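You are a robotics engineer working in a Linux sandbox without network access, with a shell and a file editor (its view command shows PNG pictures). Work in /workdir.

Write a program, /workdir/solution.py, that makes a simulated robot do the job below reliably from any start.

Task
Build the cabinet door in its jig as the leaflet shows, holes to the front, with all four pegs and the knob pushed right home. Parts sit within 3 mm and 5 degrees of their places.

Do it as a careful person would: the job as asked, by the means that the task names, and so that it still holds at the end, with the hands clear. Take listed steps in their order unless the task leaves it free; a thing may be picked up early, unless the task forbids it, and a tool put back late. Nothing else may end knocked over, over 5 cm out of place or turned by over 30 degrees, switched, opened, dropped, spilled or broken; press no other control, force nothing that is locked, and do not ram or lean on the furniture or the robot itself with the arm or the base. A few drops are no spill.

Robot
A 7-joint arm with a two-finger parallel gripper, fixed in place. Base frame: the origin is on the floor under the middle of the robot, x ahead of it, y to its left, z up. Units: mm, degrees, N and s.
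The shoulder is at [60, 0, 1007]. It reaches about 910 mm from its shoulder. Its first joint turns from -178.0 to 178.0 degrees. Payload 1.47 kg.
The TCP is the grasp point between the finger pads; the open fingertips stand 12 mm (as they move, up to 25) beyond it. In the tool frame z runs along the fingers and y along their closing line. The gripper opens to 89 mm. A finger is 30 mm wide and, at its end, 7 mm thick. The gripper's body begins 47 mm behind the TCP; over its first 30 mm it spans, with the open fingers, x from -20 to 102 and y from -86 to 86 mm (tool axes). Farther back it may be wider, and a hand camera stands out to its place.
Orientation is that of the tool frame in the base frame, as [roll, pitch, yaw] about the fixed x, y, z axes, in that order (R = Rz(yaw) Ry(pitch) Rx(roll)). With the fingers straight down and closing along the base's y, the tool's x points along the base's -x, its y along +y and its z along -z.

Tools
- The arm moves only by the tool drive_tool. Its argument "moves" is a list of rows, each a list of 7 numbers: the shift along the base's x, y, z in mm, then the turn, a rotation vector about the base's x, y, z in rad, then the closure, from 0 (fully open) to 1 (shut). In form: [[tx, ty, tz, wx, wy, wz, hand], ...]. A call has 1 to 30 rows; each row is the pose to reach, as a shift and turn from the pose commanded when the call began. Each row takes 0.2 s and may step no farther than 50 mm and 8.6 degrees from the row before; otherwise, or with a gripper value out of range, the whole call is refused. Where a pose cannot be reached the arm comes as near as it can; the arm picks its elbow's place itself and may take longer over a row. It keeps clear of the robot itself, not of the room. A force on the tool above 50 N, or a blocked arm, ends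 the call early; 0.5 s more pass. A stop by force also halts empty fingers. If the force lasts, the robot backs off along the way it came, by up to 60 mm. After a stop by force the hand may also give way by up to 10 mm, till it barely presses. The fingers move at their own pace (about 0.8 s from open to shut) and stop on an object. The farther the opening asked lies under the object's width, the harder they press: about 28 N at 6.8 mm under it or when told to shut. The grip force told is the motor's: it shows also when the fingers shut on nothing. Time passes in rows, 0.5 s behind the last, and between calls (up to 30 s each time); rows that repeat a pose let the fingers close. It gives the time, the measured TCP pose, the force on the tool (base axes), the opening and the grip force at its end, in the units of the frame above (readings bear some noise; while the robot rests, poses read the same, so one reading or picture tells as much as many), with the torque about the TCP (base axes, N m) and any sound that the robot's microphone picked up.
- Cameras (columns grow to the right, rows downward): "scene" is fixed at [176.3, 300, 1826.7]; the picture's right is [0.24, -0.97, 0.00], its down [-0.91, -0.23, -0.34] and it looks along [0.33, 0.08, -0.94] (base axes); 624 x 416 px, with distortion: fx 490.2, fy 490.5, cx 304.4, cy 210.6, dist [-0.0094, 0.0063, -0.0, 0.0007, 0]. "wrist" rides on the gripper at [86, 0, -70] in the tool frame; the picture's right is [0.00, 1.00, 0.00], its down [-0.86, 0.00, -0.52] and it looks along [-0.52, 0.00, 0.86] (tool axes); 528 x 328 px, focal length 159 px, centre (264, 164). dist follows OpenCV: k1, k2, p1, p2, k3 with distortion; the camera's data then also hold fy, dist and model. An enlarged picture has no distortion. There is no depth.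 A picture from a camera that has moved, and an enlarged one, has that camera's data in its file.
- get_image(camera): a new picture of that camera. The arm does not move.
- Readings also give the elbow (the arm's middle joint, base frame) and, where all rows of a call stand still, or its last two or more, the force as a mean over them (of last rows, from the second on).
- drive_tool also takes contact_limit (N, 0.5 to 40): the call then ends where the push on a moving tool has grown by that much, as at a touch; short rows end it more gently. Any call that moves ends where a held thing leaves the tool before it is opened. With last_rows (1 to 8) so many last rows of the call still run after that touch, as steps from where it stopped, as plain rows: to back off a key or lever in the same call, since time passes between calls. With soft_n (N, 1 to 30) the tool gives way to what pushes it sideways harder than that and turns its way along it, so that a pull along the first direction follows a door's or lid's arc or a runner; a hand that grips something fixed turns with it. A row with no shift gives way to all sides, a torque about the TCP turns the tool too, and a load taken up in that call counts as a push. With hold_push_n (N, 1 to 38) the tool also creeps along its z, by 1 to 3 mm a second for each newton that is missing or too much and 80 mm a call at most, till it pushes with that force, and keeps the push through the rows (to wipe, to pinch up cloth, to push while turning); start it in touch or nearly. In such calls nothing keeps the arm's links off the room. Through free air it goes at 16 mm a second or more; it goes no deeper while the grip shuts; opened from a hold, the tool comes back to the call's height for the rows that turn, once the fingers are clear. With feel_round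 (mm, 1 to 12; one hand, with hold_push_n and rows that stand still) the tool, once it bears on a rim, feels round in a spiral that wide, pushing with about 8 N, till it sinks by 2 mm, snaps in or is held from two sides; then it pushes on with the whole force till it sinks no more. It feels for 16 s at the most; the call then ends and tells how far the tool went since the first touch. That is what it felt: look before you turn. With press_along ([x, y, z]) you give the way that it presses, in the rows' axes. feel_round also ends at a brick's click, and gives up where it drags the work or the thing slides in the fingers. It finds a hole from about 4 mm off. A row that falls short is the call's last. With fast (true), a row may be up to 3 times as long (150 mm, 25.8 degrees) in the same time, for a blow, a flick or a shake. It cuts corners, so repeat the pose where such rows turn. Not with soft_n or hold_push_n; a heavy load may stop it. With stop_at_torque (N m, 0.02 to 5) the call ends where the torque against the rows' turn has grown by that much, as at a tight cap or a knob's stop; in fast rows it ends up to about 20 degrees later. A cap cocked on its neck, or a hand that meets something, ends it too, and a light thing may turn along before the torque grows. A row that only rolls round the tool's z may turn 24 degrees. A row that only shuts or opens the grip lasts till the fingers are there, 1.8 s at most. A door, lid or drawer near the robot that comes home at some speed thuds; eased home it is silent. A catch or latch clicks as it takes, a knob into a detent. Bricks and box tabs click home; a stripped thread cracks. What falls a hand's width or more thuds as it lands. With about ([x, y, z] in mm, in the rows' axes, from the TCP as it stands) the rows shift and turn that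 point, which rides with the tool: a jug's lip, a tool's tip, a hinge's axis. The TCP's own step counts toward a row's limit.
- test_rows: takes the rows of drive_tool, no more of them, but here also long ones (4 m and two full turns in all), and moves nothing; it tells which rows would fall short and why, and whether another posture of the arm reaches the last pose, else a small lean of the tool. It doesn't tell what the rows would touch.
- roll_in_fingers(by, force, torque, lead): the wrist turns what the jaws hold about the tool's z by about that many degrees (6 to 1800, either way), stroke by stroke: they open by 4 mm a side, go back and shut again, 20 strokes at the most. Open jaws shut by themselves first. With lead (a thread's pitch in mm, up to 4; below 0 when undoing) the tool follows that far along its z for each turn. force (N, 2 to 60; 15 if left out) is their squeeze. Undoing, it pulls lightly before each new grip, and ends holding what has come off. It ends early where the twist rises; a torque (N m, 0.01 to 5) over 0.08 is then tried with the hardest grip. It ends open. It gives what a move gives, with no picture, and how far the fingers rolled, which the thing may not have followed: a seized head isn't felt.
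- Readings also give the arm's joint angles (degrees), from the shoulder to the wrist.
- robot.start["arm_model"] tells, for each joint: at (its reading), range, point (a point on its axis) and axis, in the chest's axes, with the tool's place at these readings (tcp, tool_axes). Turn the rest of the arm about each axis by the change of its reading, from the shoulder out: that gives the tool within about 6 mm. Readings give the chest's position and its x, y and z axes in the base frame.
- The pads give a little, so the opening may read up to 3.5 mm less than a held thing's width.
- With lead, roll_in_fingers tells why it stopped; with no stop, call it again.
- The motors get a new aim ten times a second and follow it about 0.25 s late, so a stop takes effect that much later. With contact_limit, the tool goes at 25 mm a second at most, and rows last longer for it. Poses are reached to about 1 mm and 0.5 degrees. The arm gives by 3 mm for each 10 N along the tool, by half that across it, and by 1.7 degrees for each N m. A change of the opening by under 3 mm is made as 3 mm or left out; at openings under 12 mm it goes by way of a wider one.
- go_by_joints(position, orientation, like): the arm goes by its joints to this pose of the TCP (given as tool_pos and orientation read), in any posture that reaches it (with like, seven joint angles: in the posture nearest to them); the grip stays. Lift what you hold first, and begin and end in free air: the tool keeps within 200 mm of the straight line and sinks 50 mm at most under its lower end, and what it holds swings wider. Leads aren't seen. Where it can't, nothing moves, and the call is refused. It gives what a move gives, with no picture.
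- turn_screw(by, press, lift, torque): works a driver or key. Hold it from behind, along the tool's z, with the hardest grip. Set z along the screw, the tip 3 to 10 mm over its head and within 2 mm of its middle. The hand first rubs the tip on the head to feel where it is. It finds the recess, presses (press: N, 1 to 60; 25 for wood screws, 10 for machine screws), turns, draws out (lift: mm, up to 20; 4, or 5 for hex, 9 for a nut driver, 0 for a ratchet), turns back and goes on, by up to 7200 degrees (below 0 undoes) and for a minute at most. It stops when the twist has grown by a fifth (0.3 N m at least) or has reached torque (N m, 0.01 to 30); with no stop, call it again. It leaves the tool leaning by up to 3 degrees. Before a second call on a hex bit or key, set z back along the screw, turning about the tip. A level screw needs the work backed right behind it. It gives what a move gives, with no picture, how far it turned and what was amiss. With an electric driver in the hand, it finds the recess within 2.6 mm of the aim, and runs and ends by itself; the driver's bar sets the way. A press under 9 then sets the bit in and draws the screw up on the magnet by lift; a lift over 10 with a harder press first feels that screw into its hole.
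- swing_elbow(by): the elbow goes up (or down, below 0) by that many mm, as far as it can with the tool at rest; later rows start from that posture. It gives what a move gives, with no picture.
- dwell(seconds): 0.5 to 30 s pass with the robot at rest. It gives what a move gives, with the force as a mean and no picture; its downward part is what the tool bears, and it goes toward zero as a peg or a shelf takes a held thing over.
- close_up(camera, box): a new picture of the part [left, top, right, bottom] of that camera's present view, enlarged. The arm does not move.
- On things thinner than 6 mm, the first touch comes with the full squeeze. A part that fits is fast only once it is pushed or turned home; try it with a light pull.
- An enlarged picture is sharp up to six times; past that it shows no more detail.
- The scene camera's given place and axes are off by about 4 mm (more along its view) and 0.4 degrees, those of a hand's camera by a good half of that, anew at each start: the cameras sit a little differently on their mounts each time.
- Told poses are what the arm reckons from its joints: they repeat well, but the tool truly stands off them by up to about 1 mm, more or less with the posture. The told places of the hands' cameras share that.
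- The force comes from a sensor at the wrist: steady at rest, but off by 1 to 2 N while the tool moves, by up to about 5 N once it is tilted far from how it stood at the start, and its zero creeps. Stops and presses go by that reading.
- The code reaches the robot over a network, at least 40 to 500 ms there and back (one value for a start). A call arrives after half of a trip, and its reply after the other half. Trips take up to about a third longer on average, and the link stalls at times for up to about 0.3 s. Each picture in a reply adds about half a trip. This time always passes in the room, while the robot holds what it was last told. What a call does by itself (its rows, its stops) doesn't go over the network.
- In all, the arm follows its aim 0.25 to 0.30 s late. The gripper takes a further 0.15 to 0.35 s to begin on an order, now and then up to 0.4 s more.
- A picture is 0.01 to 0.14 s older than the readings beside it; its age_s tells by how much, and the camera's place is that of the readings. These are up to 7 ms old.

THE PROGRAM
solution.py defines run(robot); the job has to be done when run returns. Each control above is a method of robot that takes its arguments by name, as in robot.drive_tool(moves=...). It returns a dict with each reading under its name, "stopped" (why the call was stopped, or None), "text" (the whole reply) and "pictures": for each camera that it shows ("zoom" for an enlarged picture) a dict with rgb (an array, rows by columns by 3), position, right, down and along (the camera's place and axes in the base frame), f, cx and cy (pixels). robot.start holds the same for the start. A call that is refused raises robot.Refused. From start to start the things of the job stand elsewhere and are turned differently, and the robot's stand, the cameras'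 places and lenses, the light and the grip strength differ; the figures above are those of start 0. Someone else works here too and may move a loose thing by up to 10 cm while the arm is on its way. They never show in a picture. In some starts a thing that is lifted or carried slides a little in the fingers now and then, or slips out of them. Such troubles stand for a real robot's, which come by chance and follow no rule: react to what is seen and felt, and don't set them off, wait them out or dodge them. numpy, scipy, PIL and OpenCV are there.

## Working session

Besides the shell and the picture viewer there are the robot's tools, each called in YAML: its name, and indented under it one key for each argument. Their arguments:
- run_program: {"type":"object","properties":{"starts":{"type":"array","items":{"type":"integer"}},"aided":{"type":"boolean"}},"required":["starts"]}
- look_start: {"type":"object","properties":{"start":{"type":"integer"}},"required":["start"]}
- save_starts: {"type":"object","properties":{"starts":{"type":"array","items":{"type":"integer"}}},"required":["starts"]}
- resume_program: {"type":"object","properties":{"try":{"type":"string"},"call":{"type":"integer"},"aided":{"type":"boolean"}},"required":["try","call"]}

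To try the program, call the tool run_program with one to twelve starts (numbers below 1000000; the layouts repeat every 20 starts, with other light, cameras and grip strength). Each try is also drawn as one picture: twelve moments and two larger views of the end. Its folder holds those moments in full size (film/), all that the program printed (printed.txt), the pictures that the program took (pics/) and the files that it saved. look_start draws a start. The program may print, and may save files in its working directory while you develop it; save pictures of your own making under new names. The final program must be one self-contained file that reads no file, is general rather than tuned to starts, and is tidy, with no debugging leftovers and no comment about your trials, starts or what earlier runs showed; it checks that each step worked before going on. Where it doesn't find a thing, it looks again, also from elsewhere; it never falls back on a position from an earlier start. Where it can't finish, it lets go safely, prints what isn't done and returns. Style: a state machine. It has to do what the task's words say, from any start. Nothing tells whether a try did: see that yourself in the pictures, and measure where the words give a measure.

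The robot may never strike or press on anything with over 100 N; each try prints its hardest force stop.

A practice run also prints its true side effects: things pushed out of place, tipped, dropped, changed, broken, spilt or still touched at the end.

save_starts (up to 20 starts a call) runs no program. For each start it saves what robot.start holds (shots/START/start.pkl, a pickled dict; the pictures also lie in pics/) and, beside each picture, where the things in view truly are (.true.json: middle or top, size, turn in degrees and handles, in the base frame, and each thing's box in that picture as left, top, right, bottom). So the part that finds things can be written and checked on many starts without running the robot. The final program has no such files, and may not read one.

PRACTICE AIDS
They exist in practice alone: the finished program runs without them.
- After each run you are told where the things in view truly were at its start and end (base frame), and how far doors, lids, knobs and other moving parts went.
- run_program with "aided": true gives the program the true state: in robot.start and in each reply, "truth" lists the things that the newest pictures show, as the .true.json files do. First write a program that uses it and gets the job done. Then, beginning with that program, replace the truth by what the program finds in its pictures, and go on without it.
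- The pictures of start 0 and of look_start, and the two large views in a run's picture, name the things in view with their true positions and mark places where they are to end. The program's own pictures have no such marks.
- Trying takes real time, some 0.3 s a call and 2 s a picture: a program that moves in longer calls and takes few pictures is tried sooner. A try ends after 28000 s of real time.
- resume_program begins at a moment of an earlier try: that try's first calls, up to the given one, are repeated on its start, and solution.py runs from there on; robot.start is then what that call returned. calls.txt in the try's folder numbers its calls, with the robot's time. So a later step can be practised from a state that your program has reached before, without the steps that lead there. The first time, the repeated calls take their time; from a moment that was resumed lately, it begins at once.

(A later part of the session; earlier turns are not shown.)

```bash
cd /workdir && cat src/30_fit.py src/32_spot.py src/35_hand.py src/37_leaflet.py
```

```text
# ---------------------------------------------------------------------------
# Measuring: fitting shapes to the edges in pictures
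# ---------------------------------------------------------------------------

def doubt(mm, degrees, pivot=np.eye(4)):
    """The doubt about a pose: standard deviations along and about the axes of a pivot on it."""
    axes, lever = pivot[:3, :3], np.cross(pivot[:3, 3], pivot[:3, :3].T).T
    return np.block([[axes * mm, np.radians(lever * degrees)], [0 * axes, axes * degrees]])


class Mount:
    """What is learnt about a camera: how it sits off its told pose, and the tint that it gives to grey."""

    def __init__(self):
        self.pose, self.grey = np.eye(4), np.zeros(2)


class View:
    """A picture with its camera and the robot's parts that stood in the way."""

    def __init__(self, picture, mount, robot_parts=()):
        self.rgb = np.asarray(picture['rgb'])
        self.image = 100 * np.log(cv2.GaussianBlur(self.rgb.astype(np.float32), (0, 0), 0.7) + 25)
        self.told = frame(picture['right'], picture['down'], picture['along'], picture['position'])
        self.mount, self.robot_parts = mount, list(robot_parts)
        self.focal = np.array([picture['f'], picture.get('fy', picture['f'])])
        self.centre = np.array([picture['cx'], picture['cy']])
        self.size = np.array(self.rgb.shape[1::-1])
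        slope = np.linalg.norm(np.gradient(cv2.blur(self.image, (1, 7))[::4], axis=1), axis=2)
        self.grain = max(0.4, float(np.median(slope)))

    @property
    def pose(self):
        return self.told @ self.mount.pose

    def tints(self):
        """The warmth and the redness of each pixel."""
        return cv2.GaussianBlur(self.image @ np.float32([[1, 1], [0, -2], [-1, 1]]), (0, 0), 1.0)

    def likeness(self, wood):
        """How much each pixel looks like a kind of wood, from 0 to 1."""
        tints = self.tints - self.mount.grey
        beyond = np.abs(tints - tints.clip(*wood.T)) / [6, 2.5]
        return (1 - beyond.max(axis=2)).clip(0, 1).astype(np.float32)

    def project(self, points):
        """Pixels (counted from the picture's corner) and depths of points."""
        local = apply(inv(self.pose), points)
        depth = np.maximum(local[..., 2], 1e-3)
        return local[..., :2] / depth[..., None] * self.focal + self.centre, depth

    def shows(self, points, things, border=6):
        pixels, depth = self.project(points)
        seen = (depth > 15) & np.all((pixels > border) & (pixels < self.size - border), axis=1)
        for thing in list(things) + self.robot_parts:
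            if seen.any():
                seen[seen] = ~thing.hides(self.pose[:3, 3], points[seen])
        return seen

    def read(self, image, pixels):
        """An image's values at these pixels; zero outside it."""
        count = pixels.size // 2
        grid = np.resize((pixels - 0.5).clip(-1e4, 1e4).astype(np.float32), (count // 1000 + 1, 1000, 2))
        values = cv2.remap(image, grid, None, cv2.INTER_LINEAR).reshape(-1, *image.shape[2:])
        return values[:count].reshape(pixels.shape[:-1] + image.shape[2:])


class Trace:
    """The edges that a view shows within `reach` mm across each visible edge of a thing."""

    PEAKS = 6

    def __init__(self, view, thing, things, reach):
        self.view, self.thing = view, thing
        eye = apply(inv(thing.pose), view.pose[:3, 3])
        spacing = np.clip(5 * np.linalg.norm(eye) / view.focal[0], thing.shape.radius / 100, 8)
        marks, ways = thing.shape.marks(spacing, eye)
        seen = view.shows(apply(thing.pose, marks), [thing] + [t for t in things if t is not thing])
        self.marks, ways = marks[seen], ways[seen]
        self.count = len(self.marks)
        if not self.count:
            return
        self.pixels, depth = view.project(apply(thing.pose, self.marks))
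        along = unit(view.project(apply(thing.pose, self.marks + 0.1 * ways))[0] - self.pixels)
        self.across = along[:, ::-1] * [1, -1]
        self.scale = view.focal[0] / depth                   # pixels a mm
        self.blur = np.hypot(0.45, 0.1 * self.scale)         # pixels by which a true edge may be off
        self._find_peaks(along, np.clip(reach * self.scale, 3, 110))

    def _find_peaks(self, along, reach):
        steps = np.arange(-int(reach.max()) - 3, int(reach.max()) + 4)
        lines = self.pixels[:, None] + steps[:, None] * self.across[:, None]
        profile = np.mean([self.view.read(self.view.image, lines + k * along[:, None])
                           for k in (-3, -1.5, 0, 1.5, 3)], axis=0)
        slope = np.linalg.norm(np.gradient(profile, axis=1), axis=2)
        usable = (np.abs(steps) <= reach[:, None]) & np.all((lines > 4) & (lines < self.view.size - 4), axis=2)
        peaks = slope * (slope == ndimage.maximum_filter1d(slope, 5, axis=1)) * usable
        best = np.argsort(-peaks, axis=1)[:, :self.PEAKS]
        rows = np.arange(self.count)[:, None]
        left, top, right = (slope[rows, (best + k).clip(0, len(steps) - 1)] for k in (-1, 0, 1))
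        self.offsets = steps[best] + np.clip(0.5 * (right - left) / (2 * top - left - right + 1e-6), -0.5, 0.5)
        contrast = peaks[rows, best] / self.view.grain
        self.strengths = np.clip(np.log(contrast / 2 + 1e-6) / 2, 0, 1) ** 0.7

    def misses(self):
        """How far each edge found lies from where the present poses put it, in pixels."""
        pixels = self.view.project(apply(self.thing.pose, self.marks))[0]
        return self.offsets - np.sum((pixels - self.pixels) * self.across, axis=1)[:, None]

    def slopes(self, unknown):
        """How the edges move in the picture as a thing or a mount is nudged."""
        relative = inv(self.view.pose) @ self.thing.pose
        local = apply(relative, self.marks)
        pull = np.column_stack([self.across, -np.sum(self.across * local[:, :2], axis=1) / local[:, 2]])
        pull *= self.scale[:, None]
        if unknown is self.view.mount:
            return -np.hstack([pull, np.radians(np.cross(local, pull))])
        pull = pull @ relative[:3, :3]
        return np.hstack([pull, np.radians(np.cross(self.marks, pull))]) * (unknown is self.thing)


class Fit:
    """The edges of some things in some views, as a linear problem in the unknown poses.

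    `doubts` gives the doubt about each unknown."""

    def __init__(self, views, traced, things, doubts, reach):
        self.doubts, self.support, self.share = doubts, 0.0, 0.0
        traces = [Trace(view, thing, things, reach) for view in views for thing in traced]
        traces = [trace for trace in traces if trace.count]
        self.count = sum(trace.count for trace in traces)
        if not self.count:
            return
        self.misses = np.vstack([trace.misses() for trace in traces])
        self.strengths = np.vstack([trace.strengths for trace in traces])
        self.scale = np.concatenate([trace.scale for trace in traces])
        self.blur = np.concatenate([trace.blur for trace in traces])
        self.foremost = np.concatenate([np.full(trace.count, trace.thing is traced[0]) for trace in traces])
        self.slopes = np.vstack([np.hstack([trace.slopes(unknown) @ spread
                                            for unknown, spread in doubts.items()]) for trace in traces])

    def _match(self, guesses, slack):
        """For each guess and mark: the weight and the miss of the edge that suits it best."""
        width = np.hypot(self.blur, slack * self.scale)
        moved = guesses @ self.slopes.T
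        weights = self.strengths * np.exp(-0.25 * ((self.misses - moved[..., None]) / width[:, None]) ** 2)
        return weights.max(axis=2), self.misses[np.arange(self.count), weights.argmax(axis=2)], width

    def settle(self, guesses, slacks, prior):
        """Draw each guess to the edges near it; return the best one."""
        for slack in slacks:
            weights, misses, width = self._match(guesses, slack)
            weighted = (self.slopes * (0.25 * weights / width ** 2)[..., None]).transpose(0, 2, 1)
            normal = weighted @ self.slopes + np.eye(len(prior))
            guesses = np.linalg.solve(normal, weighted @ misses[..., None] + prior[:, None])[..., 0]
        weights = self._match(guesses, 0)[0]
        best = np.argmax(weights.sum(axis=1) - 0.5 * np.sum((guesses - prior) ** 2, axis=1))
        told = self.slopes / self.blur[:, None]
        least = linalg.eigvalsh(told.T * weights[best] @ told + 0.5 * np.eye(len(prior)),
                                told.T @ told + np.eye(len(prior)))[0]
        self.support = (2 * weights[best].mean() + least) / 3
        self.share = weights[best] @ self.foremost / (self.foremost.sum() + 1)
        self.covariance = np.linalg.inv(normal[best])
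        return guesses[best]

    def search(self, slack):
        """The best of many guesses from all over the range of doubt."""
        guesses = np.random.default_rng(0).normal(size=(600, self.slopes.shape[1]))
        guesses[0] = 0
        scores = np.concatenate([self._match(some, slack)[0].sum(axis=1) for some in np.split(guesses, 20)])
        chosen = guesses[np.r_[0, np.argsort(-scores)[:14]]]
        return self.settle(chosen, slack * np.array([1.5, 1, 1, 0.7, 0.5, 0.35, 0.2, 0.1, 0, 0]), guesses[0])

    def adopt(self, guess):
        for (unknown, spread), six in zip(self.doubts.items(), guess.reshape(-1, 6)):
            unknown.pose = unknown.pose @ nudge(spread @ six)


def measure(views, traced, things, doubts, reach):
    """Move the unknowns till the traced things fit the views; `things` may hide them.

    Returns the last fit, whose `support` is the share of the edges that were found."""
    done = np.zeros(6 * len(doubts))
    for stage, width in enumerate([reach, min(reach, 2.5), 1.0]):
        fit = Fit(views, traced, things, doubts, width)
        if fit.count < 8:
            break
        if stage == 0:
            guess = fit.search(reach / 8)
        else:
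            guess = fit.settle(0 * done[None], width * np.array([0.2, 0.1, 0.05, 0, 0]), -done)
        fit.adopt(guess)
        done += guess
    return fit


# ---------------------------------------------------------------------------
# Searching: where on the bench a shape lies
# ---------------------------------------------------------------------------

BEARINGS = 12


def patch(pose, x, y):
    """A level area on which things may lie."""
    return Thing(Shape([box(x, y, [-1, 0])]), pose)


def resting(shape, pose):
    """The pose raised or lowered till the shape lies on the plane z = 0."""
    return shift(z=-apply(pose, shape.corners)[:, 2].min()) @ pose


def edge_maps(view, leeway):
    """For each of some bearings: how clear an edge of that bearing runs within `leeway` pixels."""
    slopes = np.stack(np.gradient(view.image, axis=(1, 0)), axis=-1)
    xx, xy, yy = (cv2.GaussianBlur(np.sum(slopes[..., a] * slopes[..., b], axis=2), (0, 0), 0.8)
                  for a, b in ((0, 0), (0, 1), (1, 1)))
    contrast = np.sqrt(np.hypot(xx - yy, 2 * xy)) / view.grain
    clear = np.clip(np.log(contrast / 2 + 1e-6) / 1.5, 0, 1) * (contrast >= cv2.blur(contrast, (5, 5)))
    twice = np.arctan2(-2 * xy, yy - xx)
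    disc = cv2.getStructuringElement(cv2.MORPH_ELLIPSE, (2 * leeway + 1,) * 2)
    maps = [clear * np.cos(twice - 2 * np.pi * k / BEARINGS).clip(0) ** 4 for k in range(BEARINGS)]
    return np.array([cv2.GaussianBlur(cv2.dilate(one, disc), (0, 0), 0.7 * leeway) for one in maps])


def spot(view, shape, rests, area):
    """Yield (score, pose) for the likely poses of a shape, the best first.

    `rests` are the ways in which it can be turned, but for its yaw, when it lies on the thing `area`."""
    eye = view.pose[:3, 3]
    pixel = np.linalg.norm(area.corners.mean(axis=0) - eye) / view.focal[0]
    step = max(2 * pixel, np.clip(shape.radius / 25, 1.5, 4))
    edges, likeness = edge_maps(view, max(1, round(step / pixel / 2))), view.likeness(shape.wood)
    xs, ys = (np.arange(area.shape.low[k], area.shape.high[k], step) for k in (0, 1))
    grid = apply(area.pose, np.stack(np.meshgrid(xs, ys, 0), axis=-1).reshape(-1, 3))
    found = []
    for rest in rests:
        rest = resting(shape, rest)
        zenith = apply(inv(rest), 1e5 * Z)
        marks, ways = shape.marks(shape.radius / 12, zenith)
        shown = ~shape.hides(zenith, marks, -0.1)
        marks, ways = marks[shown], ways[shown]
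        weights = 1 / np.sum((ways @ ways.T) ** 4, axis=1)      # each direction counts alike
        chosen = np.unique(np.searchsorted(np.cumsum(weights), np.linspace(0.005, 0.995, 70) * weights.sum()))
        marks, ways = marks[chosen], ways[chosen]
        weights = 1 / np.sum((ways @ ways.T) ** 4, axis=1)
        places = grid[view.read(likeness, view.project(grid + Z * apply(rest, marks)[:, 2].mean())[0]) > 0.4]
        inner = (0.7 * marks + 0.3 * marks.mean(axis=0))[::max(1, len(marks) // 14)]
        for yaw in np.arange(0, 360, np.degrees(1.5 * step / np.ptp(apply(rest, marks), axis=0).max() * 2)):
            pose = turn(Z, yaw) @ rest
            colour = view.read(likeness, view.project(places[:, None] + apply(pose, inner))[0]).mean(axis=1)
            kept, colour = places[colour > 0.5], colour[colour > 0.5]
            if not len(kept):
                continue
            pixels = view.project(kept[:, None] + apply(pose, marks))[0]
            runs = view.project(kept[:, None] + apply(pose, marks + ways))[0] - pixels
            bearings = np.round(np.arctan2(runs[..., 1], runs[..., 0]) * BEARINGS / np.pi).astype(int)
            cells = pixels.clip(0, view.size - 1).astype(int)
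            scores = colour * (edges[bearings % BEARINGS, cells[..., 1], cells[..., 0]] @ weights) / weights.sum()
            found += [(scores[k], shift(*kept[k]) @ pose) for k in np.argsort(-scores)[:60] if scores[k] > 0.2]
    found.sort(key=lambda entry: -entry[0])
    poses = np.array([pose for _, pose in found])
    fresh = np.ones(len(found), bool)
    for k, (score, pose) in enumerate(found):
        if fresh[k]:
            yield score, pose
            fresh &= ((np.linalg.norm(poses[:, :3, 3] - pose[:3, 3], axis=1) > 2.5 * step)
                      | (np.sum(poses[:, :3, :3] * pose[:3, :3], axis=(1, 2)) < 2.8))


# ---------------------------------------------------------------------------
# The hand, in tool axes
# ---------------------------------------------------------------------------

FULL_GAP = 88.8


def fingertip(gap):
    """How far the fingertips stand beyond the TCP: they swing on 55 mm links."""
    return np.sqrt(55 ** 2 - (gap / 2 - 8.9) ** 2) - 30.04


@functools.lru_cache(maxsize=None)
def hand_shape(gap):
    tip, pad = fingertip(gap), gap / 2
    solids = [Solid(np.vstack([box_corners(span(42), span(106), [-45]),
                               box_corners(span(70), span(110), [-125])])),
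              Solid(np.vstack([ring(44, z, 8)[:, [0, 2, 1]] for z in (-125, -300)])),
              Solid(np.vstack([box_corners([72, 108], span(28), [-62, -98]),
                               box_corners([36], span(12), [-125])])),
              box([-58, -30], span(40), [-118, -76])]
    for side in SIDES:
        solids += [box(span(31), [side * pad, side * (pad + 7)], [tip - 46, tip]),
                   box(span(18), [side * (pad + 7), side * (pad + 13)], [tip - 46, tip - 8]),
                   Solid(np.vstack([box_corners(span(30), [side * (pad + 4), side * (pad + 18)], [tip - 40]),
                                    box_corners(span(30), [side * 14, side * (0.6 * pad + 58)], [-62, -95])]))]
    return Shape(solids)


def hand_at(pose, gap):
    return Thing(hand_shape(round(gap)), pose)


def downward(yaw=0.0, tilt=0.0):
    """The hand pointing down with its camera toward -y, then tilted to point toward +y, then yawed."""
    return turn(Z, yaw) @ turn(X, tilt) @ frame(-Y, -X, -Z, [0, 0, 0])


# ---------------------------------------------------------------------------
# The parts' kinds, and the leaflet's steps
# ---------------------------------------------------------------------------

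@dataclass(eq=False)
class Grip:
    pose: np.ndarray        # the tool's pose on the part
    width: float
    cost: float = 0.0


@dataclass(eq=False)
class Kind:
    shape: Shape
    symmetries: list        # turns that leave it as it is
    rests: list             # turns in which it lies still
    grips: list             # grips in which it can be fitted
    handles: list           # grips in which it can only be moved
    perches: list           # groups of turns in which to set it down for a new grip, the best first
    head: Grip              # where the shut fingers press it home
    mouth: float            # how far from its seat it has to enter an opening
    plug: bool = False      # it is a tight fit and goes in from the front, not from above


@dataclass(eq=False)
class Step:
    name: str
    kind: Kind
    seat: np.ndarray        # the part's pose on the jig
    part: Thing = None      # the part that sits there


def grip_at(point, attitude, width, depth, aside=0.0, cost=0.0):
    """The grip that has a point `depth` behind the fingertips and `aside` from their middle."""
    return Grip(shift(*point) @ attitude @ shift(-aside, 0, depth - fingertip(width)), width, cost)


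def fan(axes, width, points, tilts=range(0, 360, 18), cost=0.0):
    """Grips that close along the x of `axes`, from several directions, with more or less of the pads."""
    pads = [(12, 0), (7, 0), (2.5, 0)] + [(depth, aside * side) for side in SIDES for depth, aside in
                                         ((1.5, 3), (7, 7), (4, 7), (7, 12), (3, 12), (1.5, 14))]
    attitudes = [axes @ downward(yaw, tilt) for yaw in (0, 180) for tilt in tilts]
    return [grip_at(point, attitude, width, depth, aside, cost + 10 * rank + 60 / min(depth, 16 - abs(aside)))
            for rank, point in enumerate(points) for attitude in attitudes for depth, aside in pads]


def turns(axis, count):
    return [turn(axis, 360 * k / count) for k in range(count)]


def yawed(attitudes, count=2):
    return [yaw @ attitude for attitude in attitudes for yaw in turns(Z, count)]


UPRIGHT = np.eye(4)
HALF_TURNS = [UPRIGHT, turn(Z, 180), turn(X, 180), turn(Y, 180)]
ALONG_X, ALONG_Y, ALONG_Z = UPRIGHT, turn(Z, 90), turn(Y, 90)
SLANTS = np.array([18, 36, 54])     # tilts that lower the camera
KNOB_LEAN = 17.6        # how far the stem of a lying knob points down


def top_grips(top, places):
    return [grip_at([x, 0, top], downward(yaw), 19, depth, cost=abs(x) / 3 + 22 - depth)
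            for depth in (22, 11) for yaw in (-90, 90) for x in places]


def stiles(shape, mouth):
    handles = (fan(ALONG_Y, 19, [[0, 0, 0], [0, 0, 12], [0, 0, -12], [35, 0, 0], [-35, 0, 0]])
               + fan(ALONG_Z, 45, [[0, 0, 0], [35, 0, 0], [-35, 0, 0]]))
    perches = [yawed([UPRIGHT]), yawed([turn(Y, 90), turn(Y, -90)]), yawed(turns(X, 4)[1:])]
    return Kind(shape, [UPRIGHT], turns(X, 4), top_grips(22.5, (0, 18, -18)), handles, perches,
                grip_at([0, 0, 22.5], downward(), 0, 0), mouth)


def rails(shape, symmetries):
    grips = top_grips(55, [0])
    for tilts, cost in ((SLANTS, 10), (-SLANTS, 22)):
        grips += fan(ALONG_Y, 19, [[0, 0, 40]], tilts, cost) + fan(ALONG_X, 45, [[0, 0, 35], [0, 0, 10]], tilts, cost)
    points = [[0, 0, 0], [0, 0, 35]]
    rests = [turn(X, 90), turn(Y, 90), turn(Y, -90)]
    perches = [yawed([turn(Z, 90) @ rests[0], *rests[1:]])]
    return Kind(shape, symmetries, rests, grips, fan(ALONG_X, 45, points) + fan(ALONG_Y, 19, points), perches,
                grip_at([0, 0, 83], downward(), 0, 0), 28)


def panels():
    grips = [grip_at([0, 0, 62.5], downward(yaw, tilt), 6, depth, cost=abs(depth - 36) / 10 + abs(tilt) / 5)
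             for depth in (36, 46, 56) for tilt in range(-45, 46, 15) for yaw in (-90, 90)]
    grips += fan(ALONG_Y, 6, [[x, 0, 50] for x in (0, 25, -25)], [0, *SLANTS, *-SLANTS], 25)
    handles = fan(ALONG_Y, 6, [[0, 0, 48], [34, 0, 48], [34, 0, 25]])
    return Kind(PANEL, HALF_TURNS, [turn(X, 90)], grips, handles, [],
                grip_at([0, 0, 62.5], downward(), 0, 0), 146)


def pegs():
    symmetries = [end @ roll for end in turns(Z, 2) for roll in turns(Y, 4)]
    grips = [grip_at([0, -1, z], downward(0, 25), 8, 0, -15, 3 * (z + 2)) for z in np.arange(-2, 3.6, 0.5)]
    handles = fan(ALONG_X, 8, [[0, 0, 0], [0, 9, 0]]) + fan(ALONG_Y, 34, [[0, 0, 0]], (-18, 0, 18), 30)
    return Kind(PEG, symmetries, [UPRIGHT], grips, handles, [],
                grip_at([0, -17, 0], downward(0, 30), 0, 0, -15), 15, plug=True)


def knobs():
    grips = [grip_at([0, -12, 0], downward(0, tilt), 28, 8, aside, tilt / 3 - 2 * aside)
             for aside in (-2, -9, -12) for tilt in (KNOB_LEAN, 30, 45)]
    return Kind(KNOB, turns(Y, 24), [turn(X, -KNOB_LEAN), turn(X, 90)], grips, fan(ALONG_X, 28, [[0, -12, 0]]),
                [yawed([turn(X, -KNOB_LEAN), turn(X, 9)], 4)], grip_at([0, -20.5, 0], downward(0, 30), 0, 0, -15),
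                12, plug=True)


def leaflet():
    """The steps, in their order."""
    end_rail, panel, peg = rails(END_RAIL, turns(X, 2)), panels(), pegs()
    return [Step('hinge stile', stiles(HINGE_STILE, 40), shift(0, 0, 62.5)),
            Step('left rail', end_rail, shift(-RAIL_X, 0, 140)),
            Step('middle rail', rails(MIDDLE_RAIL, HALF_TURNS), shift(0, 0, 140)),
            Step('right rail', end_rail, shift(RAIL_X, 0, 140) @ turn(Z, 180)),
            Step('left panel', panel, shift(-PANEL_X, 0, 139.5)),
            Step('right panel', panel, shift(PANEL_X, 0, 139.5)),
            Step('knob stile', stiles(KNOB_STILE, 28), shift(0, 0, 217.5)),
            Step('lower left peg', peg, shift(-RAIL_X, -11.5, 70)),
            Step('lower right peg', peg, shift(RAIL_X, -11.5, 70)),
            Step('upper left peg', peg, shift(-RAIL_X, -11.5, 210)),
            Step('upper right peg', peg, shift(RAIL_X, -11.5, 210)),
            Step('knob', knobs(), shift(70, -18, 222))]
```

```bash
cd /workdir && cat src/40_kin.py src/50_arm.py src/60_bench.py
```

```text
# ---------------------------------------------------------------------------
# The arm's kinematics
# ---------------------------------------------------------------------------

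class Kinematics:
    EASE = np.array([0.1, 0.1, 0.4, 0.1, 0.45, 0.1, 0.05])    # dislike of each joint's departure
    EASY = np.array([0.0, 20.0, 0.0, 100.0, 0.0, 50.0, 0.0])
    STRAIGHT = 23.0                                           # the elbow's reading at full stretch
    NEAREST = 170.0                                           # how near the wrist may come to the first axis

    def __init__(self, start):
        model = start['arm_model']
        chest = frame(*start['chest axes'], start['chest position'])
        self.at = np.array(model['at'])
        self.low, self.high = np.array(model['range']).T
        self.low[3] = self.STRAIGHT
        self.points = apply(chest, model['point'])
        self.axes = unit(np.array(model['axis'])) @ chest[:3, :3].T
        self.tool = chest @ frame(*model['tool_axes'], model['tcp'])

    def forward(self, joints):
        """The tool's pose, and a point and the axis of each joint."""
        pose, points, axes = np.eye(4), [], []
        for point, axis, angle in zip(self.points, self.axes, joints - self.at):
            points.append(apply(pose, point))
            axes.append(pose[:3, :3] @ axis)
            step = turn(axis, angle)
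            step[:3, 3] = point - step[:3, :3] @ point
            pose = pose @ step
        return pose @ self.tool, np.array(points), np.array(axes)

    def strain(self, joints):
        """Residuals that grow in awkward postures and near the joints' ends, and their slopes."""
        over = joints - np.clip(joints, self.low + 22, self.high - 22)
        residuals = np.r_[self.EASE * (joints - self.EASY), 3 * over]
        return residuals, np.vstack([np.diag(self.EASE), np.diag(3.0 * (over != 0))])

    def solve(self, goal, joints, relax=True):
        """A posture for a pose: the easiest found from these joints, or else the nearest; or None."""
        joints = np.array(joints, float)
        for _ in range(40):
            pose, points, axes = self.forward(joints)
            miss = np.r_[goal[:3, 3] - pose[:3, 3], 5 * six_of(goal @ inv(pose))[3:]]
            slopes = np.vstack([np.radians(np.cross(axes, pose[:3, 3] - points)).T, 5 * axes.T])
            residuals, eases = self.strain(joints)
            residuals *= relax
            normal = 30 * slopes.T @ slopes + eases.T @ eases + 0.5 * np.eye(7)
            step = np.linalg.solve(normal, 30 * slopes.T @ miss - eases.T @ residuals)
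            size = np.abs(step).max()
            joints += step * min(1.0, 25 / max(size, 1e-9))
            if size < 0.2:
                break
        room = np.minimum(joints - self.low, self.high - joints).min()
        cramped = np.linalg.norm((points[4] - points[0])[:2]) < self.NEAREST
        return joints if room > (4 if relax else -8) and np.linalg.norm(miss) < 3 and not cramped else None

    def postures(self, goal):
        """(cost, joints) of the postures that reach a pose, the easiest first."""
        bearing = heading(apply(goal, [0, 0, -200]) - self.points[0])
        found = []
        for roll in (-120, 120):
            joints = self.solve(goal, [bearing, 20, 0, 100, 0, 50, roll])
            if joints is not None and all(np.abs(joints - other).max() > 10 for _, other in found):
                found.append((np.linalg.norm(self.strain(joints)[0]), joints))
        return sorted(found, key=lambda entry: entry[0])


# ---------------------------------------------------------------------------
# Moving and looking
# ---------------------------------------------------------------------------

class Trouble(Exception):
    """A step did not work."""


class Limbs:
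    """The arm in a posture, as a string of balls."""

    RADIUS = 62.0

    def __init__(self, kinematics, joints):
        self.tool, points, axes = kinematics.forward(joints)
        knees = [points[1], points[3], points[4] - 300 * axes[4], points[4], apply(self.tool, [0, 0, -270])]
        self.centres = np.vstack([np.linspace(a, b, 7) for a, b in zip(knees, knees[1:])])

    def hides(self, eye, points):
        misses = np.linalg.norm(np.cross(unit(points - eye)[:, None], self.centres - eye), axis=2)
        return misses.min(axis=1) < self.RADIUS

    def clearance(self, things, enough):
        return min(thing.shape.distance(apply(inv(thing.pose), self.centres), enough + self.RADIUS)
                   for thing in things) - self.RADIUS


class Arm:
    """The robot's moves. `aim` is the pose commanded, `pose` the pose measured."""

    ROOM = 14.0     # the clearance kept on long ways
    # Postures on the way: how much of the first joint's and of the others' turns is done, and how far it is raised.
    DETOURS = [None, (0.5, 0.5, 12), (0, 1, 0), (1, 0, 0), (0, 0.5, 20), (1, 0.5, 20)]

    def __init__(self, robot):
        self.robot, self.kinematics = robot, Kinematics(robot.start)
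        self.held = None        # the thing in the fingers
        self.in_hand = None     # its pose in tool axes
        self._note(robot.start)
        self.aim = self.pose
        self.closure = 0.0

    def call(self, control, **arguments):
        try:
            return getattr(self.robot, control)(**arguments)
        except self.robot.Refused as refusal:
            raise Trouble(f'{control} was refused: {refusal}') from None

    def _note(self, reply):
        self.pose = shift(*reply['tool_pos'])
        self.pose[:3, :3] = Rotation.from_euler('xyz', reply['orientation'], degrees=True).as_matrix()
        self.joints, self.force = np.array(reply['joint angles']), np.array(reply['ft_force'])
        self.gap = reply['finger_gap']
        if self.held:
            self.held.pose = self.pose @ self.in_hand

    def _arrive(self, reply, goal):
        """Take in a move's reply; tell whether the move ran to its end."""
        self._note(reply)
        touched = 'as much as was asked' in (reply['stopped'] or '')
        if touched:
            way = six_of(inv(self.aim) @ goal)
            share = six_of(inv(self.aim) @ self.pose)[:3] @ way[:3] / max(way[:3] @ way[:3], 1.0)
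            self.aim = self.aim @ nudge(share * way)
        elif reply['stopped'] or 'out of reach' in reply['text']:
            self.aim = self.pose
            raise Trouble(reply['stopped'] or 'a pose is out of reach')
        else:
            self.aim = goal
        return not touched

    def drive(self, goal, pace=25.0, limit=None):
        """Go straight to a pose at `pace` mm a row; False if a touch of `limit` N ended the move."""
        while True:
            distance, angle = apart(self.aim, goal)
            count = max(1, int(np.ceil(max(distance / pace, angle / 6))))
            end = self.aim @ nudge(six_of(inv(self.aim) @ goal) * min(1, 30 / count))
            way = np.r_[end[:3, 3] - self.aim[:3, 3], np.radians(six_of(end @ inv(self.aim))[3:])]
            shares = np.linspace(0, 1, min(count, 30) + 1)[1:]
            rows = [[*(way * share).tolist(), self.closure] for share in shares]
            options = {'contact_limit': float(limit)} if limit else {}
            if not self._arrive(self.call('drive_tool', moves=rows, **options), end):
                return False
            if count <= 30:
                return True

    def swing(self, goal, joints):
        angles = Rotation.from_matrix(goal[:3, :3]).as_euler('xyz', degrees=True)
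        self._arrive(self.call('go_by_joints', position=goal[:3, 3].tolist(), orientation=angles.tolist(),
                               like=joints.tolist()), goal)

    def set_gap(self, gap):
        closure = float(np.clip(1 - gap / FULL_GAP, 0, 1))
        if closure != self.closure:
            self.closure = closure
            self.drive(self.aim)

    def clearance(self, pose, things, enough):
        """The clearance of the hand and of what it holds at a pose, up to `enough`."""
        enough = hand_at(pose, self.gap).clearance(things, enough)
        return Thing(self.held.shape, pose @ self.in_hand).clearance(things, enough) if self.held else enough

    def _column(self, pose, joints, things):
        """(pose, joints) at a pose and at steps above it, as far as the hand can rise freely."""
        stops = [(pose, joints)]
        for rise in (25, 50, 85, 125, 170, 220, 280):
            above = shift(z=rise) @ pose
            joints = self.kinematics.solve(above, joints, relax=False)
            if joints is None or self.clearance(above, things, 3) < 3:
                break
            stops.append((above, joints))
        return stops

    def _swings_freely(self, first, last, things):
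        count = 3 + int(np.abs((last - first) * [3, 3, 2, 2, 1.5, 1.5, 1]).max() / 6)
        path = [Limbs(self.kinematics, joints) for joints in np.linspace(first, last, count)]
        places = np.array([limbs.tool[:3, 3] for limbs in path])
        return (places[:, 2].min() > min(places[0, 2], places[-1, 2]) - 40
                and np.linalg.norm(places - np.linspace(places[0], places[-1], count), axis=1).max() < 180
                and all(limbs.clearance(things, self.clearance(limbs.tool, things, self.ROOM)) > self.ROOM - 0.1
                        for limbs in path))

    def _route(self, goal, things):
        """The stops of a free way to a pose: over the present one, perhaps a detour, and over the goal."""
        ups = self._column(self.aim, self.joints, things)
        postures = sorted(self.kinematics.postures(goal),
                          key=lambda entry: entry[0] + 0.06 * np.abs(entry[1] - self.joints).max())
        for _, posture in postures:
            ends = [[stop for stop in column if self.clearance(stop[0], things, self.ROOM) >= self.ROOM]
                    for column in (ups, self._column(goal, posture, things))]
            pairs = sorted(itertools.product(*ends), key=lambda pair: pair[0][0][2, 3] + pair[1][0][2, 3])
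            for detour, (up, down) in itertools.product(self.DETOURS, pairs):
                stops = [up, down]
                if detour:
                    slewed, bent, raised = detour
                    between = up[1] + np.r_[slewed, [bent] * 6] * (down[1] - up[1]) - raised * np.eye(7)[1]
                    stops.insert(1, (self.kinematics.forward(between)[0], between))
                if all(self._swings_freely(a[1], b[1], things) for a, b in zip(stops, stops[1:])):
                    return stops
        raise Trouble('there is no free way' if postures else 'a pose is out of reach')

    def travel(self, goal, things):
        """Go to a pose through free air: up, across by the joints, and down, as low as things allow."""
        first, *stops = self._route(goal, things)
        if apart(self.aim, first[0])[0] > 1:
            self.drive(first[0])
        for stop in stops:
            self.swing(*stop)
        if apart(self.aim, goal)[0] > 1:
            self.drive(goal, 15)


class Eyes:
    def __init__(self, robot, arm):
        self.arm = arm
        self.mounts = {'wrist': Mount(), 'scene': Mount()}
        self.whole = {name: View(robot.start['pictures'][name], mount) for name, mount in self.mounts.items()}
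        self.on_hand = inv(arm.pose) @ self.whole['wrist'].told

    def look(self, camera, points, border=8.0):
        """An enlarged picture of these points and `border` mm round them."""
        arm, whole = self.arm, self.whole[camera]
        in_the_way = [hand_at(arm.pose, arm.gap)]
        if camera == 'wrist':
            whole.told = arm.pose @ self.on_hand
        else:
            in_the_way.append(Limbs(arm.kinematics, arm.joints))
        pixels, depth = whole.project(np.asarray(points, float))
        room = border * whole.focal[0] / np.maximum(depth[:, None], 50)
        low = (pixels - room).min(axis=0).clip(0, whole.size)
        high = (pixels + room).max(axis=0).clip(0, whole.size)
        half = whole.size / 2 * np.clip(((high - low) / whole.size).max(), 1 / 6, 0.99)
        middle = np.clip((low + high) / 2, half, whole.size - half)
        frame_box = np.r_[middle - half, middle + half].round().astype(int).tolist()
        picture = arm.call('close_up', camera=camera, box=frame_box)['pictures']['zoom']
        return View(picture, self.mounts[camera], in_the_way)


# ---------------------------------------------------------------------------
# What is known about the bench
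# ---------------------------------------------------------------------------

SEEN = 0.4      # the support from which on a thing counts as seen


def level_doubt(thing, mm, degrees):
    """The doubt about a thing, along and about the base's axes."""
    return doubt(mm, degrees, frame(*thing.pose[:3, :3], [0, 0, 0]))


def sightings(views, shape, poses, others):
    """The things that the views show near these poses, the clearest first."""
    rated, found = [], []
    for pose in poses:
        thing = Thing(shape, pose)
        unsure = level_doubt(thing, [2.5, 2.5, 0.7], np.array([50, 50, 200]) / shape.radius)
        rated.append((measure(views, [thing], others, {thing: unsure}, 7).support, thing))
    for support, thing in sorted(rated, key=lambda entry: -entry[0]):
        if support > SEEN and thing.clearance(found, 0) > -2:
            found.append(thing)
    return found


def search(views, shape, rests, area, others, count=1):
    """Up to `count` things of a shape that lie on an area, the clearest first."""
    spots = [entry for view in views for entry in itertools.islice(spot(view, shape, rests, area), 60)]
    vacant = (pose for _, pose in sorted(spots, key=lambda entry: -entry[0])
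              if Thing(shape, pose).clearance(others, 0) > -2.5)
    found = sightings(views, shape, itertools.islice(vacant, 3 + 4 * count), others)
    return [thing for thing in found if thing.clearance(others, 0) > -2.5][:count]


def hollowness(views, thing, others):
    """Above zero if the views show dark where a thing should have holes and grooves; below if they don't."""
    total = 0.0
    for view, (middle, outward, across) in itertools.product(views, HOLLOWS.get(thing.shape, [])):
        points = apply(thing.pose, middle + np.outer([-6.8, 6.8, -1.5, 0, 1.5], across))
        pixels, depth = view.project(points)
        facing = unit(view.pose[:3, 3] - points[3]) @ thing.pose[:3, :3] @ outward
        if facing > max(0.2, 0.6 * depth[3] / view.focal[0]) and view.shows(points, others).all():
            light = view.read(view.image, pixels).mean(axis=1)
            total += np.clip((light[:2].min() - light[2:].min()) / 6 - 1, -1, 1)
    return total


def turn_right_way(views, thing, others):
    """Give a thing half a turn if its holes and grooves then suit the views clearly better."""
    scores = [hollowness(views, Thing(thing.shape, thing.pose @ flip), others) for flip in HALF_TURNS]
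    if max(scores) > scores[0] + 0.8:
        thing.pose = thing.pose @ HALF_TURNS[np.argmax(scores)]


class Bench:
    def __init__(self, jig, steps):
        self.jig, self.steps = jig, steps
        self.top = patch(jig.pose, [-480, 680], [-230, 200])
        self.bounds = Thing(Shape([box(span(3000), [-230, 900], [-300, 0]),
                                   box(span(3000), [165, 900], [0, 270])]), jig.pose)
        self.fixtures = {JIG: jig}
        self.loose = []
        self.racked = {}        # for each shape: (fixture, pose) where it can be put back

    @property
    def door(self):
        return [step.part for step in self.steps if step.part]

    def things(self, but=None):
        return [thing for thing in [*self.fixtures.values(), *self.door, *self.loose] if thing is not but]

    def obstacles(self, but=None):
        return [self.bounds] + self.things(but)

    def stock(self, kind):
        return [part for part in self.loose if part.shape is kind.shape]

    def missing(self, kind):
        return sum(step.kind is kind and not step.part for step in self.steps) - len(self.stock(kind))

    def find_fixtures(self, views):
        for shape in (RAIL_RACK, PANEL_RACK, TRAY):
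            if shape not in self.fixtures:
                for fixture in search(views, shape, [UPRIGHT], self.top, self.things()):
                    self.fixtures[shape] = fixture
        if tray := self.fixtures.get(TRAY):
            self.racked[PEG] = [(tray, tray.pose @ shift(x, 0, 26)) for x in range(-95, 40, 10)]
        return len(self.fixtures) == 4

    def slots(self, shape):
        """The fixture that holds parts of a shape, and the poses in which it may."""
        if shape in (END_RAIL, MIDDLE_RAIL):
            rack, seats = RAIL_RACK, [shift(0, y, 89) for y in ((-80, 80) if shape is END_RAIL else [0])]
        elif shape is PANEL:
            rack, seats = PANEL_RACK, [side @ shift(0, 35, 68.5) for side in turns(Z, 4)]
        else:
            rack, seats = TRAY, [shift(82.5, 0, 32.5) @ turn(X, -90)] if shape is KNOB else []
        return self.fixtures[rack], [self.fixtures[rack].pose @ seat for seat in seats]

    def usual_places(self, kind):
        """(rests, area) for where parts of a kind are laid out."""
        if kind.shape is PEG:
            return [(kind.rests, patch(self.fixtures[TRAY].pose @ shift(z=22), [-110, 50], span(30)))]
        if kind.shape is KNOB:
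            return [(kind.rests, self.top)]
        return [([UPRIGHT], self.top)] if kind.shape in (HINGE_STILE, KNOB_STILE) else []

    def add(self, kind, parts, views):
        parts = parts[:self.missing(kind)]
        for part in parts:
            if kind.shape is not KNOB and part.pose[:3, 1] @ self.jig.pose[:3, 1] < 0:
                part.pose = part.pose @ turn(Z, 180)
            turn_right_way(views, part, self.things())
            self.loose.append(part)
        return parts

    def take_stock(self, views):
        """Add the parts that are missing, as far as the views show them in their usual places."""
        for kind in dict.fromkeys(step.kind for step in self.steps):
            rack, slots = self.slots(kind.shape)
            slots = [slot for slot in slots
                     if self.missing(kind) and Thing(kind.shape, slot).clearance(self.loose, 0) > -2]
            for part in self.add(kind, sightings(views, kind.shape, slots, self.things()), views):
                if not kind.plug:
                    self.racked.setdefault(kind.shape, []).append((rack, part.pose))
            for rests, area in self.usual_places(kind):
                if self.missing(kind):
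                    self.add(kind, search(views, kind.shape, rests, area, self.things(), self.missing(kind)), views)

    def settled(self, kind, pose):
        """The pose in which a part comes to rest if it is let go on the bench."""
        turned = shift(*-pose[:3, 3]) @ pose
        ups = [(turned @ symmetry @ inv(rest))[:3, 2] for rest in kind.rests for symmetry in kind.symmetries]
        up = max(ups, key=lambda up: up[2])
        if up[2] > 0.85:
            turned = turn(unit(np.cross(up, Z)), np.degrees(np.arccos(min(up[2], 1)))) @ turned
        return shift(*pose[:2, 3], self.jig.place[2]) @ resting(kind.shape, turned)

    def confirm(self, views, kind, part):
        """Measure a loose part anew; forget it if it is not there."""
        guesses = [part.pose]
        if part.shape is KNOB:      # it tips and rolls
            area = patch(shift(*part.place[:2], self.jig.place[2]), span(60), span(60))
            guesses += [pose for _, pose in itertools.islice(spot(views[0], KNOB, kind.rests, area), 4)]
        for seen in sightings(views, part.shape, guesses, self.things(but=part)):
            part.pose = seen.pose
            return True
        self.loose.remove(part)
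        return False
```

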